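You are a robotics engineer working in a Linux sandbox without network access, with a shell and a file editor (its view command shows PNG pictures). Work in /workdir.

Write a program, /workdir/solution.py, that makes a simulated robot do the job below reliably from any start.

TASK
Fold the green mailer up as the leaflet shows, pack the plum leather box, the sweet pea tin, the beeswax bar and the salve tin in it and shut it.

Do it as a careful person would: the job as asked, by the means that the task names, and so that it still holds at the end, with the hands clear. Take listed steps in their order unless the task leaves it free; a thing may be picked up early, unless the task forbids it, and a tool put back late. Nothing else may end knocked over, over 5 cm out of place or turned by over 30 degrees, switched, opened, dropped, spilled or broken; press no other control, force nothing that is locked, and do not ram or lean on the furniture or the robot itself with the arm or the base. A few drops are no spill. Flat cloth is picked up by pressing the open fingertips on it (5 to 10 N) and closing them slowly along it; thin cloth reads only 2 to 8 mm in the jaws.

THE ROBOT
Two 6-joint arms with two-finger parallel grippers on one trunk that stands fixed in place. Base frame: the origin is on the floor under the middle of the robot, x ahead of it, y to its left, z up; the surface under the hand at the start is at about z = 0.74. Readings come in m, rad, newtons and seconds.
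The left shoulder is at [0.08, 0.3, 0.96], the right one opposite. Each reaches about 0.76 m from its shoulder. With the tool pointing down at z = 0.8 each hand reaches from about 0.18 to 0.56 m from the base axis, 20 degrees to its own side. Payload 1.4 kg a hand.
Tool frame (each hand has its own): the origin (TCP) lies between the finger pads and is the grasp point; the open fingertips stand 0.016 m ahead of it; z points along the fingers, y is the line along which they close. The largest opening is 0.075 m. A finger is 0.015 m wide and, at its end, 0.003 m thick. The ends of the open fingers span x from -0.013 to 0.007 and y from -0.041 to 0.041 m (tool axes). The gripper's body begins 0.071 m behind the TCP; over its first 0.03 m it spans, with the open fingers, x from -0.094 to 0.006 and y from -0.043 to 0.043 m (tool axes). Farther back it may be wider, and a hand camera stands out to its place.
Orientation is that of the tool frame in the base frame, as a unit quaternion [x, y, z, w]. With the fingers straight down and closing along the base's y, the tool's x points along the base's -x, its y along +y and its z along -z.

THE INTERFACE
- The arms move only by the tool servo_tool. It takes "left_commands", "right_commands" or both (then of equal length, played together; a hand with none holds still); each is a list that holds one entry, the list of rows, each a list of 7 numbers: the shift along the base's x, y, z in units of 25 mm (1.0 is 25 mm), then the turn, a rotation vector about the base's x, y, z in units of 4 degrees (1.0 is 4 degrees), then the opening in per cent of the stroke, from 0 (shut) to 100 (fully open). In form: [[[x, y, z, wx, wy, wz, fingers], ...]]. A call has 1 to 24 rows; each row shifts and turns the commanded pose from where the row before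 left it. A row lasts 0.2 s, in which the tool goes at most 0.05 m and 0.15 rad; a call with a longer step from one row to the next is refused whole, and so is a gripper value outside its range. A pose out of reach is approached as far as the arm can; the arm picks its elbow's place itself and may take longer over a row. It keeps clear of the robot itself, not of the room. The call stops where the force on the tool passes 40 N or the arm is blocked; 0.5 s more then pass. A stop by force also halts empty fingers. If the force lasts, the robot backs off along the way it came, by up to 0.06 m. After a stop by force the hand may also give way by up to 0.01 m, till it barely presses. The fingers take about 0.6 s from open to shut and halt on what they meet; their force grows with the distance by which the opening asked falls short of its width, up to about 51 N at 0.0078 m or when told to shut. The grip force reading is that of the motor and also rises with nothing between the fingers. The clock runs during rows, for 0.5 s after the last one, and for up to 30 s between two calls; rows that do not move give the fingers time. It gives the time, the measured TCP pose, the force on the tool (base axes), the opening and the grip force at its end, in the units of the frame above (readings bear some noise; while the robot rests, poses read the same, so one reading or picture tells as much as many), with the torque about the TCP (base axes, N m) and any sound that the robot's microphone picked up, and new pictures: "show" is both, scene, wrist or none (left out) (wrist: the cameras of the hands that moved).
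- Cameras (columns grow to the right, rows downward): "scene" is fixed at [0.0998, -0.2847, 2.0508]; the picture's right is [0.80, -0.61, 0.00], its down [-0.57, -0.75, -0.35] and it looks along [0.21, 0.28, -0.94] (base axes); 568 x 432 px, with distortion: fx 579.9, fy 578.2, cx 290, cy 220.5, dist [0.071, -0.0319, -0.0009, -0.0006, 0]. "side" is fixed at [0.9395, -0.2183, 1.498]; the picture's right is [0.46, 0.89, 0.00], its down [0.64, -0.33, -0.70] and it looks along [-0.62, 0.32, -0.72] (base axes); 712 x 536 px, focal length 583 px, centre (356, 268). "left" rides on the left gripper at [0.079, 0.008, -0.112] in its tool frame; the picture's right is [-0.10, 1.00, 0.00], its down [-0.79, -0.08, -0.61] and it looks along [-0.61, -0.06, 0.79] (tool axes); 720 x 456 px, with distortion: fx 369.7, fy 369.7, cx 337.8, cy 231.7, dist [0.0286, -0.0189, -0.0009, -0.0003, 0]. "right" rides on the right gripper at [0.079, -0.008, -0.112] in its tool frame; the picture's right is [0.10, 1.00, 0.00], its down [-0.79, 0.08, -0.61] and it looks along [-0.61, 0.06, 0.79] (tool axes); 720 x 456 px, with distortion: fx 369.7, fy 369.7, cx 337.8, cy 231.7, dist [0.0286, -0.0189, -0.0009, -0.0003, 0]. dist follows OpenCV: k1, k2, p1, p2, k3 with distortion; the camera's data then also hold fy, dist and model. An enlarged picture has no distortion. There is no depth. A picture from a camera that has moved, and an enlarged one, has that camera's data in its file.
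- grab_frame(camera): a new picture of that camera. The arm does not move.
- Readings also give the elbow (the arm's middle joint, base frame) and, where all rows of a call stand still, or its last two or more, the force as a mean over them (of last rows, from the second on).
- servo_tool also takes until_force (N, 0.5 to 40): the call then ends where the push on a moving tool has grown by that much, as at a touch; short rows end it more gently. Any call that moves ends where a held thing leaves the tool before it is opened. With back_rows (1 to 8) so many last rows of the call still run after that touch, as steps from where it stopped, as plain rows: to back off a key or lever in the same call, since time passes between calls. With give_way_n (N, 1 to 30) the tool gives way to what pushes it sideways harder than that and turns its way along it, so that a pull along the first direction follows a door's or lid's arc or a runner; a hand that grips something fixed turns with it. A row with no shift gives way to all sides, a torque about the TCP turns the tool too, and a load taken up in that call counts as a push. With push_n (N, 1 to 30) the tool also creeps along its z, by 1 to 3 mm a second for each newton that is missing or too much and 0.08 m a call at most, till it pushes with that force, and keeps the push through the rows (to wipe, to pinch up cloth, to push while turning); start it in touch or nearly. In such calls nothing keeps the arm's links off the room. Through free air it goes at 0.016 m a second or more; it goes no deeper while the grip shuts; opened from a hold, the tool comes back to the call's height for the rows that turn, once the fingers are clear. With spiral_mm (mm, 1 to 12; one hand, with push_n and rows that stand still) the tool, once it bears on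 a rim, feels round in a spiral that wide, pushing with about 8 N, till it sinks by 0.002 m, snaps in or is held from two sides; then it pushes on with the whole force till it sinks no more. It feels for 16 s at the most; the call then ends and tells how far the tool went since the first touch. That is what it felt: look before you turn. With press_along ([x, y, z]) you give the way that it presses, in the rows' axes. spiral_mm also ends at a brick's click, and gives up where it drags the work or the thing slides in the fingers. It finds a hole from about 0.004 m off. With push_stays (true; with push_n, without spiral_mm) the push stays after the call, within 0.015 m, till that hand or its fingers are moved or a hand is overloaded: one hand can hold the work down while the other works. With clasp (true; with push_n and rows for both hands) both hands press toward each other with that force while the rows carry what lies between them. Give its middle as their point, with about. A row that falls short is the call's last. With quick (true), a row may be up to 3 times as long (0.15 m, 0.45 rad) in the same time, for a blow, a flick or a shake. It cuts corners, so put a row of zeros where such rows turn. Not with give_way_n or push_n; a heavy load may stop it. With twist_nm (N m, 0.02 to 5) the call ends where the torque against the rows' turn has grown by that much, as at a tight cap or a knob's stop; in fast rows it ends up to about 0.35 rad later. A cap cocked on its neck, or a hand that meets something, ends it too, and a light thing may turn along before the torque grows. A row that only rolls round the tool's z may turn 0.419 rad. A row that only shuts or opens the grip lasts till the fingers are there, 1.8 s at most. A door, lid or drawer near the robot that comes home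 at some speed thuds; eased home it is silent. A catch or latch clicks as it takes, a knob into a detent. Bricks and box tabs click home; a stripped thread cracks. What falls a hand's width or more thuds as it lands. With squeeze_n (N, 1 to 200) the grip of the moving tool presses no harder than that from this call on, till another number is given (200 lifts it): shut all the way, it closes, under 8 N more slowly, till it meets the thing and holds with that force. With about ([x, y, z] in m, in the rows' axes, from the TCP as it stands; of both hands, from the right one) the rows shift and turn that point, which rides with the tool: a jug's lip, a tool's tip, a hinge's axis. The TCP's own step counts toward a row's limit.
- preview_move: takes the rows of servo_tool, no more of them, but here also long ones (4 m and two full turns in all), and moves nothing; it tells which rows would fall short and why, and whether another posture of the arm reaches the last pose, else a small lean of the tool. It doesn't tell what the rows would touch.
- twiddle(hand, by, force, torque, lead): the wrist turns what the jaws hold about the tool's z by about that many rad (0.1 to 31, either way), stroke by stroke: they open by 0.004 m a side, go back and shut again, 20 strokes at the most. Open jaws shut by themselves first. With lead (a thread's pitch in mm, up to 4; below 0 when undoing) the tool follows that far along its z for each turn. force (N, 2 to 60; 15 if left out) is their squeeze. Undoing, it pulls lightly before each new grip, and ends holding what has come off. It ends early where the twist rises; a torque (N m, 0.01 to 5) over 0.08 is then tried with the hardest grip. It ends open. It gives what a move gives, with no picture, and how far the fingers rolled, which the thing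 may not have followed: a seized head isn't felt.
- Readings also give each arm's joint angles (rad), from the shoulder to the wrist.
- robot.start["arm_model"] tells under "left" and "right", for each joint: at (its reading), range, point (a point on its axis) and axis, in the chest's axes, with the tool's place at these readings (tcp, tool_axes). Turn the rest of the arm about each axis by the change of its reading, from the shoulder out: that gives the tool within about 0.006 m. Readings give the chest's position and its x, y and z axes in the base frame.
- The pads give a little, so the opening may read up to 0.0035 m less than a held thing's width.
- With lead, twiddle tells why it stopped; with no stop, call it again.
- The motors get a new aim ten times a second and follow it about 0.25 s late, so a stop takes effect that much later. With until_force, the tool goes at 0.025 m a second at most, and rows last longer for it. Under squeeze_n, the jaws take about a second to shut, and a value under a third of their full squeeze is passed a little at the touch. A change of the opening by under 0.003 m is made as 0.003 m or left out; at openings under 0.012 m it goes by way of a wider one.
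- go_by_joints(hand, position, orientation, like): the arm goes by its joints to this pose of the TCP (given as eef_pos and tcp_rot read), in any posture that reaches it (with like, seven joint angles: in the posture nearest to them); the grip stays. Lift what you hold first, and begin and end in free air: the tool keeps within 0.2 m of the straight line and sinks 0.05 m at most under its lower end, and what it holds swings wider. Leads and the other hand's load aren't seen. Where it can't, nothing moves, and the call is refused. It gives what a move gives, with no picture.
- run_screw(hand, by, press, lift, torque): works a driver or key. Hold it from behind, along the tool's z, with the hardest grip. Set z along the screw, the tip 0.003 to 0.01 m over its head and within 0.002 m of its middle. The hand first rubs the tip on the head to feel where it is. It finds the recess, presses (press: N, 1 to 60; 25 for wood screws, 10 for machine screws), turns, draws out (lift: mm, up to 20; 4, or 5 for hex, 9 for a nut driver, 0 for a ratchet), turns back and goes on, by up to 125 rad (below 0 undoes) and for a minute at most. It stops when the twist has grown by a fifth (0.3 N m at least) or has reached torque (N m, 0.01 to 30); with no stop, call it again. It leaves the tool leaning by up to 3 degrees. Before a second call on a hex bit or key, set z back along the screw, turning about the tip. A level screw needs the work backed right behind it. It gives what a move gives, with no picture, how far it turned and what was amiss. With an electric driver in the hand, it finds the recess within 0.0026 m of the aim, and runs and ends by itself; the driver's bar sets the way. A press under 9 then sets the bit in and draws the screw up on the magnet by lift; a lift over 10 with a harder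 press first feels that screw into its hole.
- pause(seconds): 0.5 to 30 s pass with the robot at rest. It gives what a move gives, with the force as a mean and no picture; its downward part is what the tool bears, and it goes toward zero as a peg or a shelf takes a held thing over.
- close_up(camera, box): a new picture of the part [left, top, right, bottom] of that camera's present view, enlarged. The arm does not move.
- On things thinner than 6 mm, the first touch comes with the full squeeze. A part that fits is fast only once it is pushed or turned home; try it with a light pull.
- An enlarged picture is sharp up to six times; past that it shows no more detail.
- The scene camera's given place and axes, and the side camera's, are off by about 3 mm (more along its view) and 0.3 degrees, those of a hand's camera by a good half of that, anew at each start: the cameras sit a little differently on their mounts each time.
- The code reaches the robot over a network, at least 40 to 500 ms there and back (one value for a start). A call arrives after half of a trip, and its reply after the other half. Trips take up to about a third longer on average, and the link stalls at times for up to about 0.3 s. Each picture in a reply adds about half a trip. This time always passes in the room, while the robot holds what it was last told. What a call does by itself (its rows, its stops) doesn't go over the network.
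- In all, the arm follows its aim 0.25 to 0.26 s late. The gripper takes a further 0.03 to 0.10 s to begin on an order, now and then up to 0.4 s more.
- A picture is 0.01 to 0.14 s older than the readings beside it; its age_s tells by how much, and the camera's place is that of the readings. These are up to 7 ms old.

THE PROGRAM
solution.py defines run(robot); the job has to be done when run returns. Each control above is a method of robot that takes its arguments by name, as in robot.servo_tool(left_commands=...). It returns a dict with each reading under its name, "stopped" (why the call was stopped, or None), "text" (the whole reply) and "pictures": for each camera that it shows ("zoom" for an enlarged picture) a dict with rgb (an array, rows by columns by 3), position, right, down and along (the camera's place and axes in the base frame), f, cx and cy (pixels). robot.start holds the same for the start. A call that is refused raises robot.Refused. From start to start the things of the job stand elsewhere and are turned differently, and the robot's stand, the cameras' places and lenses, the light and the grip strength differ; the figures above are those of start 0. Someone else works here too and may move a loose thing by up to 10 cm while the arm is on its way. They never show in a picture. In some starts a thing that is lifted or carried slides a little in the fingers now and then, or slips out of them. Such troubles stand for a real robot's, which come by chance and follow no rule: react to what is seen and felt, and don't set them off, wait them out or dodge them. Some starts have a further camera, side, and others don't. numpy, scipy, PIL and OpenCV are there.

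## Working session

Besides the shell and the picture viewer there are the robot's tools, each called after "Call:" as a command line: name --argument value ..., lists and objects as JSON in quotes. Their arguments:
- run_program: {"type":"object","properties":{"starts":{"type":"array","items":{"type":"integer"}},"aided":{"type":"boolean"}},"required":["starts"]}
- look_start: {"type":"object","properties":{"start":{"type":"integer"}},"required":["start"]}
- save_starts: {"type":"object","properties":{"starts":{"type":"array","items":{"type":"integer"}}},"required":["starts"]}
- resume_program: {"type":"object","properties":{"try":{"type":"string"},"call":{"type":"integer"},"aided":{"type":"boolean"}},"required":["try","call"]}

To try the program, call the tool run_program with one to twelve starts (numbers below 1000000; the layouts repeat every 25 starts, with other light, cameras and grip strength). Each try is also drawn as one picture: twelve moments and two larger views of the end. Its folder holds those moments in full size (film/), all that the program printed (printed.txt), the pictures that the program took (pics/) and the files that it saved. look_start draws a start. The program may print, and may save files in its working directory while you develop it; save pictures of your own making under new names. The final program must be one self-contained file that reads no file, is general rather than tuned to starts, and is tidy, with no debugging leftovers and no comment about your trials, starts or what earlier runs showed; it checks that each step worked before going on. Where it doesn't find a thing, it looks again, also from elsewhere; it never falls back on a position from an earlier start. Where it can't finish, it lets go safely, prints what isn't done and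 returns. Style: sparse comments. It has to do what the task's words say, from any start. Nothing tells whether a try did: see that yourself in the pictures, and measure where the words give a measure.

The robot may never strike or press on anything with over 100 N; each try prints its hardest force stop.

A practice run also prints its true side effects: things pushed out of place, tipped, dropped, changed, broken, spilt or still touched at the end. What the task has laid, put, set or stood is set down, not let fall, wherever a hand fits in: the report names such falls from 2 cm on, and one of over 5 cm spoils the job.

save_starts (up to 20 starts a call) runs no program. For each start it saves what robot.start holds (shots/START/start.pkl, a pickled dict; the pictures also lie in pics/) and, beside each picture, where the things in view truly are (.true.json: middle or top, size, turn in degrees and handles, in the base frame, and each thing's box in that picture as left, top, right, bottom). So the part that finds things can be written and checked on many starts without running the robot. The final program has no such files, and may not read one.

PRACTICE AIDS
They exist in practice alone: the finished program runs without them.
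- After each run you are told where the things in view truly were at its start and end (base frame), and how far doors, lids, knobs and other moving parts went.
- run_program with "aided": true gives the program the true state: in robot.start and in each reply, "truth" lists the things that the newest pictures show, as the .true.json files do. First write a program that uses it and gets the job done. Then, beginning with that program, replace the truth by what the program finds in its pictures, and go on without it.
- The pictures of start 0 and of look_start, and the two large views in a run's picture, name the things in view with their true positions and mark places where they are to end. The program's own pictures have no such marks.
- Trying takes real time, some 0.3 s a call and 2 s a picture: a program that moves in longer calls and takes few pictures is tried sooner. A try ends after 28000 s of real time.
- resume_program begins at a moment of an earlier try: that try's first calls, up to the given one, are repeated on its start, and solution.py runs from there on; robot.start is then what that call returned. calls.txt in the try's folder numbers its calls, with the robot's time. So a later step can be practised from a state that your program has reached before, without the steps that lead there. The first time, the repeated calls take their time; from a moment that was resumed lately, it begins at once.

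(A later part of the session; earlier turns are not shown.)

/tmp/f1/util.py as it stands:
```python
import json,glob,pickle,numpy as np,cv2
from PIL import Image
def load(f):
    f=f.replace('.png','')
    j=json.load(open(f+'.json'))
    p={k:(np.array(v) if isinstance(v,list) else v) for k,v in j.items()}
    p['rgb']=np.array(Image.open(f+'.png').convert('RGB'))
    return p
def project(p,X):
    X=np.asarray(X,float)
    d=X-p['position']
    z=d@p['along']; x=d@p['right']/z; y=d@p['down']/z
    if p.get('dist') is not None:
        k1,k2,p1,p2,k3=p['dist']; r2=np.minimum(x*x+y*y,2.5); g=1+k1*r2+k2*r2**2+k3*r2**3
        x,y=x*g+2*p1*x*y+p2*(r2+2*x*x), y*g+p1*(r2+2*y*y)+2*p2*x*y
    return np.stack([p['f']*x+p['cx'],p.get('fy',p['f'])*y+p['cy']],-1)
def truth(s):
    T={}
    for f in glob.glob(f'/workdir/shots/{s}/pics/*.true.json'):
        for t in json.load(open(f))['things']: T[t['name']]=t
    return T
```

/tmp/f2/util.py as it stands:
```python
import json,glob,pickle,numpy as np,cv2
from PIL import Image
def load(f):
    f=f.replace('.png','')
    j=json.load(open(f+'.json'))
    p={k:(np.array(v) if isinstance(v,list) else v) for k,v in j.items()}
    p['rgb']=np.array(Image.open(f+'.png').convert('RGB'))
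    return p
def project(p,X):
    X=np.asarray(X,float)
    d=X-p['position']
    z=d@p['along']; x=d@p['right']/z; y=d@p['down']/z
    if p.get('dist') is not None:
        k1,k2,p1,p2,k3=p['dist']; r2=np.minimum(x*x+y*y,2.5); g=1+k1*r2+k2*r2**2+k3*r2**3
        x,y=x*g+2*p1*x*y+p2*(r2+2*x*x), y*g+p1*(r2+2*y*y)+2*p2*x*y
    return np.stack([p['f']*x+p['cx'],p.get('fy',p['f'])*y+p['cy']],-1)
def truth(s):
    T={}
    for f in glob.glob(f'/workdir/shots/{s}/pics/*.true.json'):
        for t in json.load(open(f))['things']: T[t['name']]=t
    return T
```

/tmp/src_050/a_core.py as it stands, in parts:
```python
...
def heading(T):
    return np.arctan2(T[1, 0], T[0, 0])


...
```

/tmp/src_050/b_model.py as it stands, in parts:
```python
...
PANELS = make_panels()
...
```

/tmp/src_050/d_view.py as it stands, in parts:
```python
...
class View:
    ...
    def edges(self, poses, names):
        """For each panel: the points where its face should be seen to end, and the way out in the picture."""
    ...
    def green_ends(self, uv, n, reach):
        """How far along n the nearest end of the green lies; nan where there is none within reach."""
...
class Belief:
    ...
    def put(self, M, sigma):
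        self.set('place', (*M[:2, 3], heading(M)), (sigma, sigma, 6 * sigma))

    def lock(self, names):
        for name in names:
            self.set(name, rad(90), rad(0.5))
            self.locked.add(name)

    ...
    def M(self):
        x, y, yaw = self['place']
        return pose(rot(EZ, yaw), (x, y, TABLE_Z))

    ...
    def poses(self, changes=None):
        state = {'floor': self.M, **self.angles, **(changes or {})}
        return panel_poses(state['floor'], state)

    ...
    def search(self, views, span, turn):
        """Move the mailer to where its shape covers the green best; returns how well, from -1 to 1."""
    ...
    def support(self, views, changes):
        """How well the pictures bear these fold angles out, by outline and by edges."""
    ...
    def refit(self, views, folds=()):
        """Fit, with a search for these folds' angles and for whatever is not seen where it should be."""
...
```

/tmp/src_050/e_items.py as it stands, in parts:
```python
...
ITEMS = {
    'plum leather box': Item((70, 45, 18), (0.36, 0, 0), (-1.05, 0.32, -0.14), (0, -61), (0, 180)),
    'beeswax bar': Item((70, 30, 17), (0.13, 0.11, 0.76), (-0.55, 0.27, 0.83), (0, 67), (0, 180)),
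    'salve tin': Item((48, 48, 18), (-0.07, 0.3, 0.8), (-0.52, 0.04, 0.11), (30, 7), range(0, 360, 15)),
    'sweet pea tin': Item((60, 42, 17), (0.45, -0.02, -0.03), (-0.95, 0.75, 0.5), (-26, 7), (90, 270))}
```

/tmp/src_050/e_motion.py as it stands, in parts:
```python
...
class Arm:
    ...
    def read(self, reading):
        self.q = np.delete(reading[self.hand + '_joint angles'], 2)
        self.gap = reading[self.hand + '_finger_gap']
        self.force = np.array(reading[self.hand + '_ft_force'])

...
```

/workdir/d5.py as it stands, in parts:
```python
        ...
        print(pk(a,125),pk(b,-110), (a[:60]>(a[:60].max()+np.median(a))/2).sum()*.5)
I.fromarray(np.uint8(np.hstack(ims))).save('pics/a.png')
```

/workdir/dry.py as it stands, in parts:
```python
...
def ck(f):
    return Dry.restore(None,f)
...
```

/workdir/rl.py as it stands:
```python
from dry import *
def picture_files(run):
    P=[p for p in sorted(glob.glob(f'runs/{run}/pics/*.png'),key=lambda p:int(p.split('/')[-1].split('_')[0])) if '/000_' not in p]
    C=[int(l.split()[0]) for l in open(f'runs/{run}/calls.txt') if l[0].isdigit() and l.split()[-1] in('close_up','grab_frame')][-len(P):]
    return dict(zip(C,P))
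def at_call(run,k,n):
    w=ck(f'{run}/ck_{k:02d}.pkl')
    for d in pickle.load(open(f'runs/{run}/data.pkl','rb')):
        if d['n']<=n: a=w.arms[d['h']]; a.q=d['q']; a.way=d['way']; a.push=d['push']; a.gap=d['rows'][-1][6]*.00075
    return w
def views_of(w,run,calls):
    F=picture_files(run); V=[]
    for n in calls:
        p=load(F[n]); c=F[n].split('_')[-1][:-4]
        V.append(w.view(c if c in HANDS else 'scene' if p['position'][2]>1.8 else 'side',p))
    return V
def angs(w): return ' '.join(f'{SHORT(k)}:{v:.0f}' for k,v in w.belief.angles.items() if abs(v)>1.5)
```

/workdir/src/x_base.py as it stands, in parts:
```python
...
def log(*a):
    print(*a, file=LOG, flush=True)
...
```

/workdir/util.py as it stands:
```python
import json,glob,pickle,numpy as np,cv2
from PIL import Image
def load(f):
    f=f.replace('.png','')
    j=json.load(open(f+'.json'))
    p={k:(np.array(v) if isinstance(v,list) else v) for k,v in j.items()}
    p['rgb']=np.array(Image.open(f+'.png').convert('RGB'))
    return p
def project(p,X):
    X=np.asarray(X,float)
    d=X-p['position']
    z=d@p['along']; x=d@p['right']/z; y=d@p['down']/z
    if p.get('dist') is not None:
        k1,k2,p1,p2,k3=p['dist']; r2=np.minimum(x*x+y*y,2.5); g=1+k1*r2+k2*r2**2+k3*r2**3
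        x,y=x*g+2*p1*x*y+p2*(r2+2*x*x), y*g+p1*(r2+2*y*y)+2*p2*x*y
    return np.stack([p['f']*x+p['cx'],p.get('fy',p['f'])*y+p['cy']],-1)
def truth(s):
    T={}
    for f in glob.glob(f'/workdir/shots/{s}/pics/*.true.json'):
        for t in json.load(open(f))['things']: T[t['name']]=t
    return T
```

```bash
cd /workdir && export OMP_NUM_THREADS=1 && cat dry.py | head -60; ls runs | tail -50 | tr '\n' ' '; head -c 2500 /tmp/looks.txt
```

```text
"""kinematic dry run of the job"""
import sys,glob,pickle,json,time,io,os
os.environ['OMP_NUM_THREADS']=os.environ['OPENBLAS_NUM_THREADS']='1'
from util import load,truth,Image
for _f in sorted(glob.glob('/workdir/src/[a-w]_*.py')): exec(compile(open(_f).read(),_f,'exec'))
exec(compile(open('/workdir/src/x_base.py').read().replace("open('log.txt', 'w')","sys.stdout"),'x_base','exec'))
_d=open('/workdir/dev.py').read(); exec(_d[_d.index('def true_M'):])
VERB=[0]
def log(*a):
    if VERB[0]: print(*a)
class Fake:
    class Refused(Exception): pass
    def __init__(s,st): s.start=pickle.load(open(f'/workdir/shots/{st}/start.pkl','rb'))
class Dry(X):
    noise=0; width=.04; hist=()
    def move(s,paths,step=.025,turn=.11,rest=0,**k):
        P={h:spread(s.arms[h].aim,p,step,turn) for h,p in paths.items()}
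        s.t+=.2*(np.ceil(max(l for l,_ in P.values()))+rest+1)+.8
        for h,(l,at) in P.items():
            a=s.arms[h]; was=a.aim.gap; a.aim=at(1); a.path=s.belief.joints(h,a.aim.T); a.push=a.aim.push; a.q=a.wanted=a.path-slack(loads(h,a.path,a.push),a.way); a.sent=joint_frames(h,a.q)[0]
            a.gap=a.aim.gap or (a.gap if was==0 else {SQUEEZE:.06,CARRY:s.width,35:.009,40:.002}.get(k.get('squeeze_n'),0))
            if k.get('squeeze_n')==6: s.clicks+=2; a.gap=.009
    def look(s,cameras=None,folds=()):
        s.t+=.4
        if s.noise and cameras is None: s.belief.x[s.belief.at['place']]+=s.rng.normal(0,s.noise,3)*(1,1,6)
        for name, T in s.packed.items(): s.things[name] = s.belief.M @ T, ITEMS[name].half
        return [],np.array([50.,50.])
    def carry(s,plan,name): s.width=plan.width; super().carry(plan,name)
    def report(s): pass
    def refind(s,*a): pass
    def watch_for_items(s,*a): pass
    def check_contents(s): s.arrange(PARKED); s.checked=True
    def settle(s,*a,**k): pass
    def checkpoint(s,n): pass
    def let_go(s):
        if s.grip in('front','ears') and not s.belief.locked and not s.handing: put(s,front=43)
        super().let_go()
    handing=False
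    def hold(s,*a):
        s.handing=True; super().hold(*a); s.handing=False
    def announce(s,what):
        log('STEP',what,round(s.t),s.belief['place']*(1,1,57.3),f'cpu {time.process_time():.0f}')
        s.hist+=(what,)
        if what==s.until: raise SystemExit
    until=None
    def trouble(s,f):
        s.hist+=('!! '+repr(f),); log(traceback.format_exc()[-600:] if not isinstance(f,Failure) else repr(f))
def mk(st=None,P=None,seed=0,**ang):
    w=Dry(Fake(16 if st is None else st)); M=true_M(st) if P is None else pose(rot(EZ,rad(P[2])),(P[0],P[1],.74))
    w.belief.set('place',(*M[:2,3],heading(M)),.001); w.rng=np.random.default_rng(seed)
    w.home=M[:3,3]; w.edge=w.outline()[:,0].min()-.015
    if st is not None:
        for n,t in truth(st).items():
            if n in ITEM_NAMES: w.things[n]=pose(rot(EZ,rad(t['yaw'])),t['centre']),np.array(t['size'])/2
    w.move({h:[PARKED[h]] for h in HANDS}); put(w,**ang); return w
def put(w,**ang):
    for k,v in ang.items(): w.belief.set(LONG.get(k,k),rad(v),.01)
def ck(f):
    return Dry.restore(None,f)
def pic(w,views=((180,50),(-90,25),(-35,30)),hands=None,state=None,size=.7,text=''):
043_start112 043_start114 043_start115 043_start118 043_start119 043_start121 044_start0 044_start1 044_start2 044_start3 044_start4 044_start5 044_start6 044_start7 046_start0 047_start1 048_start104 048_start106 048_start109 048_start110 048_start118 048_start121 048_start125 048_start126 048_start133 048_start145 048_start148 048_start149 049_start104 049_start106 049_start109 049_start110 049_start118 049_start121 049_start125 049_start126 049_start133 049_start149 050_start200 050_start201 050_start204 050_start205 050_start208 050_start210 050_start211 050_start213 050_start215 050_start217 050_start220 050_start223 == 200
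STEP 33 shut the lid 1 place [ 0| LOOK [71, 64] 487 950s dM [2.1, 1.1] 0.6 back:89 front:90 lid:-1(1) tuck:50| LOOK [58, 49] 492 962s dM [1.6, 2.2] 0.4 back:89 front:90(86) lid:-1(1) tuck:50(48)| LOOK [209, 60] 514 991s dM [-43.2, 1.4] 0.4 back:90(103) front:90?(40) lid:20(25) tuck:79(29)| LOOK [205, 61] 518 991s dM [-44.1, 1.5] 0.5 back:90(102) front:90?(39) lid:20(26) tuck:78(30)
STEP 34 shut the lid 2 place [ 0| LOOK [46, 20] 522 1023s dM [-43.6, 1.4] 0.5 back:90(105) front:90(39) lid:25(28) tuck:74(30)| LOOK [238, 85] 526 1023s dM [-44.2, 1.4] 0.5 back:90(105) front:90?(39) lid:25(28) tuck:74(30)| LOOK [198, 123] 546 1055s dM [-13.0, 2.0] 0.0 back:91(104) front:89(75) lid:81(68) tuck:97(100)
STEP 35 press the lid home 1 pla| LOOK [129, 89] 548 1068s dM [-13.1, 1.8] 0.0 back:91(104) front:89(75) lid:81(67) tuck:97(102)| LOOK [381, 238] 557 1080s dM [-16.1, 0.7] -0.0 back:91(106) front:89(73) lid:91(68) tuck:89
STEP 36 press the lid home 2 pla| LOOK [142, 93] 559 1087s dM [-15.8, 0.9] -0.0 back:91(106) front:89(73) lid:91(66) tuck:89(90)| LOOK [384, 235] 568 1099s dM [-17.2, 0.8] -0.0 back:91(106) front:89(73) lid:91(68) tuck:89
STEP 37 press the lid home 3 pla| LOOK [173, 125] 570 1106s dM [-16.9, 1.2] -0.0 back:91(106) front:89(73) lid:91(65) tuck:89(90)| LOOK [377, 223] 579 1118s dM [-18.1, 0.9] -0.1 back:91(107) front:89(72) lid:91(66) tuck:88
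STEP 38 press the lid home 4 pla|

== 201
STEP 30 shut the lid 1 place [ 0| LOOK [71, 60] 474 852s dM [3.7, -2.8] -0.2 back:89 front:90 lid:-1 tuck:56| LOOK [56, 51] 480 864s dM [3.0, -3.2] -0.1 back:89 front:90(88) lid:-1 tuck:56| LOOK [542, 339] 502 891s dM [1.9, -2.5] -0.1 back:90(63) front:90? lid:21(66) tuck:81(35)
STEP 31 shut the lid 2 place [ 0| LOOK [50, 21] 505 915s dM [1.3, -3.7] -0.1 back:90(66) front:90? lid:29(69) tuck:75(35)| LOOK [583, 333] 509 915s dM [1.3, -3.5] 0.0 back:90(67) front:90? lid:29(68) tuck:75(34)| LOOK [355, 242] 531 951s dM [1.8, -3.3] -0.2 back:91 front:89 lid:87(82) tuck:93(90)
STEP 32 press the lid home 1 pla| LOOK [189, 169] 533 964s dM [1.6, -3.4] -0.1 back:91 front:89 lid:87(82) tuck:93| LOOK [609, 486] 542 974s dM [1.5, -3.4] -0.1 back:91 front:89 lid:91(85) tuck:89
STEP 33 press the lid home 2 pla| LOOK [187, 170] 544 980s dM [1.6, -3.0] -0.1 back:91 front:89 lid:91(86) tuck:89| LOOK [605, 492] 553 990s dM [1.5, -3.4] -0.1 back:91 front:89 lid:91(85) tuck:89
STEP 34 take the hands away 1 pl| LOOK [442, 376] 559 1002s dM [1.4, -3.5] -0.2 back:91 front:89 lid:91(85)
```

```bash
cd /workdir && export OMP_NUM_THREADS=1 && cat > shutset.py <<'EOF'
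"""test set of looks after shut strokes"""
from rl import *
import re
def cases(runs):
    for run in runs:
        L=open(f'runs/{run}/log.txt').read().split('\n'); steps_=[]
        for l in L:
            if l.startswith('STEP'): steps_.append([int(l.split()[1]),l,None])
            elif 'LOOK' in l and steps_: steps_[-1][2]=int(re.search(r'\] (\d+) ',l)[1])
        first=next((k for k,l,n in steps_ if 'shut the lid' in l),None)
        if not first: continue
        for k,l,n in steps_:
            if k>=first and n and re.search('shut the lid|press the lid|hands away',l):
                nxt=f'{run}/ck_{k+1:02d}.pkl'
                if not os.path.exists('runs/'+nxt): nxt=f'{run}/ck_end.pkl'
                if os.path.exists('runs/'+nxt): yield run,first,k,n,nxt,l.split(' ',2)[2][:14]
def build(run,first,k,n,nxt,what):
    w=at_call(run,first,n); a,b=ck(f'{run}/ck_{k:02d}.pkl'),ck(nxt)
    err=w.belief['place']-np.r_[w.trueM[:2,3],heading(w.trueM)]
    w.belief['place'][:]=np.r_[a.trueM[:2,3],heading(a.trueM)]+err
    w.before=a.ang; w.ang=b.ang; w.goalplace=np.r_[b.trueM[:2,3],heading(b.trueM)]+err; w.tilt=b.tilt; w.what=what; w.tag=f'{run[4:]} {k} {what}'
    for name,T in w.packed.items(): w.things[name]=w.belief.M@T,ITEMS[name].half
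    F=picture_files(run); calls=[c for c in range(n-len(w.fixed)-1,n+1) if c in F]
    w.run,w.calls=run,calls
    return w
if __name__=='__main__':
    runs=sorted(d.split('/')[-1] for d in glob.glob('runs/050_*')+glob.glob('runs/049_*')); S=[]
    for c in cases(runs):
        try: w=build(*c)
        except Exception as e: print(c,e); continue
        if len(w.calls)==len(w.fixed)+2:
            S.append(c); print(len(S)-1,w.run[:3],w.tag,len(w.calls),((w.goalplace-w.belief['place'])*(1e3,1e3,57.3)).round().tolist(),w.tilt,[round(w.ang.get(k,0)) for k in('lid','tuck','Lwing','Rwing')])
    pickle.dump(S,open('shutset.pkl','wb'))
EOF
python3 shutset.py
```

```text
Traceback (most recent call last):
  File "/workdir/shutset.py", line 28, in <module>
    for c in cases(runs):
             ~~~~~^^^^^^
  File "/workdir/shutset.py", line 8, in cases
    if l.startswith('STEP'): steps_.append([int(l.split()[1]),l,None])
                                            ~~~^^^^^^^^^^^^^^
ValueError: invalid literal for int() with base 10: 'left'
```

```bash
cd /workdir && export OMP_NUM_THREADS=1 && sed -i "s/+glob.glob('runs\/049_\*')//" shutset.py && python3 shutset.py; cat t11.txt
```

```text
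0 050 start200 33 shut the lid 1 4 [-45.0, -5.0, 0.0] 0 [20, 78, 91, 94]
1 050 start200 34 shut the lid 2 4 [32.0, -2.0, -4.0] 0 [81, 97, 91, 94]
2 050 start200 35 press the lid  4 [0.0, 0.0, 0.0] 0 [91, 89, 91, 93]
3 050 start200 36 press the lid  4 [0.0, 0.0, 0.0] 0 [91, 89, 91, 93]
4 050 start200 37 press the lid  4 [0.0, 0.0, 0.0] 0 [91, 88, 91, 93]
5 050 start201 30 shut the lid 1 4 [-44.0, 9.0, 0.0] 0 [21, 81, 89, 93]
6 050 start201 31 shut the lid 2 4 [20.0, -1.0, 2.0] 0 [87, 93, 89, 93]
7 050 start201 32 press the lid  4 [0.0, 0.0, 0.0] 0 [91, 89, 89, 93]
8 050 start201 33 press the lid  4 [0.0, 0.0, 0.0] 0 [91, 89, 89, 93]
9 050 start201 34 take the hands 4 [0.0, 0.0, 0.0] 0 [91, 89, 89, 93]
10 050 start205 32 shut the lid 1 4 [-51.0, -5.0, 1.0] 0 [17, 81, 93, 94]
11 050 start205 33 shut the lid 2 4 [30.0, -4.0, -5.0] 0 [81, 98, 93, 94]
12 050 start205 34 shut the lid 3 4 [-17.0, 6.0, 6.0] 0 [91, 89, 93, 94]
13 050 start205 35 press the lid  4 [0.0, 0.0, 0.0] 0 [91, 89, 93, 94]
14 050 start205 36 take the hands 4 [0.0, 0.0, 0.0] 0 [91, 89, 93, 94]
15 050 start208 28 shut the lid 1 4 [-8.0, 1.0, 1.0] 0 [44, 70, 93, 90]
16 050 start208 29 shut the lid 2 4 [-2.0, -1.0, 2.0] 0 [48, 69, 93, 90]
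17 050 start208 30 shut the lid 3 4 [2.0, 0.0, 2.0] 0 [50, 69, 93, 90]
18 050 start208 31 shut the lid 4 4 [2.0, 0.0, 2.0] 0 [52, 69, 93, 90]
19 050 start208 32 shut the lid 5 4 [5.0, 2.0, -1.0] 0 [52, 69, 93, 90]
20 050 start210 33 shut the lid 1 4 [-55.0, -6.0, -2.0] 0 [17, 76, 90, 94]
21 050 start210 34 shut the lid 2 4 [78.0, -28.0, 18.0] 0 [56, 59, 90, 94]
22 050 start210 35 shut the lid 3 4 [2.0, -2.0, 1.0] 0 [85, 94, 90, 94]
23 050 start211 27 shut the lid 1 4 [-41.0, -7.0, 1.0] 0 [22, 74, 89, 92]
24 050 start211 28 press the lid  4 [-68.0, 10.0, -81.0] 4 [3, 101, 89, 92]
25 050 start213 34 shut the lid 1 4 [-6.0, 1.0, -1.0] 0 [80, 98, 92, 93]
26 050 start213 35 press the lid  4 [0.0, 0.0, 0.0] 0 [91, 89, 92, 93]
27 050 start213 36 press the lid  4 [0.0, 0.0, 0.0] 0 [91, 89, 92, 93]
28 050 start213 37 press the lid  4 [0.0, 0.0, 0.0] 0 [91, 89, 92, 93]
29 050 start213 38 press the lid  4 [0.0, 0.0, 0.0] 0 [91, 89, 92, 93]
30 050 start213 39 press the lid  4 [0.0, 0.0, 0.0] 0 [91, 89, 92, 93]
31 050 start215 29 shut the lid 1 4 [-58.0, 0.0, -1.0] 0 [16, 59, 89, 94]
32 050 start215 30 shut the lid 2 4 [-47.0, -3.0, 0.0] 0 [16, 69, 89, 94]
33 050 start215 31 shut the lid 3 4 [-16.0, -1.0, -1.0] 0 [15, 68, 89, 94]
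34 050 start217 27 shut the lid 1 4 [-4.0, 0.0, 0.0] 0 [46, 67, 84, 97]
35 050 start217 28 shut the lid 2 4 [-2.0, -1.0, -1.0] 0 [83, 96, 84, 97]
36 050 start217 29 press the lid  4 [0.0, 0.0, 0.0] 0 [91, 89, 89, 97]
37 050 start217 30 press the lid  4 [0.0, 0.0, 0.0] 0 [91, 89, 89, 97]
38 050 start217 31 press the lid  4 [0.0, 0.0, 0.0] 0 [91, 89, 89, 97]
39 050 start217 32 press the lid  4 [0.0, 0.0, 0.0] 0 [91, 89, 89, 97]
40 050 start217 33 press the lid  4 [0.0, 0.0, 0.0] 0 [91, 89, 89, 97]
41 050 start220 28 shut the lid 1 4 [-58.0, -4.0, -1.0] 0 [16, 65, 91, 94]
42 050 start220 29 shut the lid 2 4 [-46.0, 17.0, 0.0] 8 [-5, 77, 91, 94]
43 050 start220 30 shut the lid 3 4 [112.0, 86.0, -80.0] 82 [1, 106, 91, 94]
44 050 start220 31 press the lid  4 [-4.0, 2.0, 0.0] 76 [1, 100, 91, 94]
45 050 start220 32 take the hands 4 [-138.0, -198.0, 33.0] 45 [0, 58, 91, 94]
46 050 start223 35 shut the lid 1 4 [-16.0, -1.0, 1.0] 0 [34, 73, 90, 91]
47 050 start223 36 shut the lid 2 4 [2.0, 0.0, 2.0] 0 [46, 73, 90, 91]
48 050 start223 37 shut the lid 3 4 [5.0, 0.0, 0.0] 0 [82, 97, 90, 91]
49 050 start223 38 press the lid  4 [0.0, 0.0, 0.0] 0 [91, 89, 90, 91]
50 050 start223 39 press the lid  4 [0.0, 0.0, 0.0] 0 [91, 89, 90, 91]
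51 050 start223 40 press the lid  4 [0.0, 0.0, 0.0] 0 [91, 89, 90, 91]
52 050 start223 41 press the lid  4 [0.0, 0.0, 0.0] 0 [91, 89, 90, 91]
53 050 start223 42 press the lid  4 [0.0, 0.0, 0.0] 0 [91, 89, 90, 91]
```

```bash
cd /workdir && export OMP_NUM_THREADS=1 && cat > u1.py <<'EOF'
from shutset import *
S=pickle.load(open('shutset.pkl','rb'))
def draw(w,V,size=460):
    out=[]
    for v in V:
        im=np.ascontiguousarray(np.clip(v.rgb*1.5,0,255).astype(np.uint8))
        for name,spots,uv,n in v.edges(w.belief.poses(),PANELS):
            if not len(spots): continue
            off=v.green_ends(uv,n,np.full(len(uv),4.))
            for p,o in zip(uv,off): cv2.circle(im,tuple(np.round(p).astype(int)),2,(255,0,0) if not np.isfinite(o) else (255,255,0) if name in('lid','tuck','left wing','right wing') else (0,255,255),-1)
        out.append(cv2.resize(im,(size,int(size*.76))))
    while len(out)<4: out.append(0*out[0])
    return np.hstack(out)
if __name__=='__main__':
  rows=[]
  for i in map(int,sys.argv[1:]):
    w=build(*S[i]); b=w.belief; b.lock(['front','back']); b['place'][:]=w.goalplace
    put(w,lid=w.ang['lid'],tuck=w.ang['tuck']); V=views_of(w,w.run,w.calls)
    print([ (a,round(b.support(V,{'lid':a}))) for a in (70,76,80,83,86,88,90,92)])
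    t=b.refit(V); print(w.tag,angs(w),sum(t.values()))
    print([ (a,round(b.support(V,{'lid':a}))) for a in (70,76,80,83,86,88,90,92)])
    rows.append(draw(w,V))
  Image.fromarray(np.vstack(rows)).save('pics/a.png')
EOF
python3 u1.py 9 26 36 25
```

```text
[(70, 1097), (76, 1118), (80, 1152), (83, 1162), (86, 1147), (88, 1127), (90, 1127), (92, 1127)]
start201 34 take the hands front:89 back:90 lid:92 tuck:89 Lfe:81 Lbe:82 Louter:90 Ltop:90 Linner:90 Lwing:89 Rfe:87 Rbe:88 Router:90 Rtop:90 Rinner:90 Rwing:92 [486. 410.]
[(70, 1111), (76, 1136), (80, 1178), (83, 1203), (86, 1204), (88, 1170), (90, 1170), (92, 1171)]
[(70, 1601), (76, 1717), (80, 1785), (83, 1822), (86, 1846), (88, 1809), (90, 1805), (92, 1809)]
start213 35 press the lid  front:89 back:90 lid:91 tuck:89 Lfe:91 Lbe:90 Louter:90 Ltop:90 Linner:90 Lwing:92 Rfe:91 Rbe:86 Router:90 Rtop:90 Rinner:90 Rwing:92 [547. 417.]
[(70, 1691), (76, 1809), (80, 1903), (83, 1965), (86, 1970), (88, 1924), (90, 1917), (92, 1917)]
[(70, 1225), (76, 1355), (80, 1464), (83, 1509), (86, 1478), (88, 1447), (90, 1444), (92, 1444)]
start217 29 press the lid  front:89 back:91 lid:91 tuck:89 Lfe:90 Lbe:86 Louter:90 Ltop:90 Linner:90 Lwing:83 Rfe:85 Rbe:90 Router:90 Rtop:90 Rinner:90 Rwing:98 [405. 289.]
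[(70, 1209), (76, 1341), (80, 1431), (83, 1495), (86, 1513), (88, 1473), (90, 1476), (92, 1475)]
[(70, 1425), (76, 1495), (80, 1453), (83, 1406), (86, 1408), (88, 1388), (90, 1362), (92, 1373)]
start213 34 shut the lid 1 front:90 back:91 lid:80 tuck:98 Lfe:91 Lbe:90 Louter:90 Ltop:90 Linner:90 Lwing:92 Rfe:90 Rbe:86 Router:90 Rtop:90 Rinner:90 Rwing:92 [363. 253.]
[(70, 1427), (76, 1508), (80, 1544), (83, 1456), (86, 1421), (88, 1416), (90, 1411), (92, 1407)]
```

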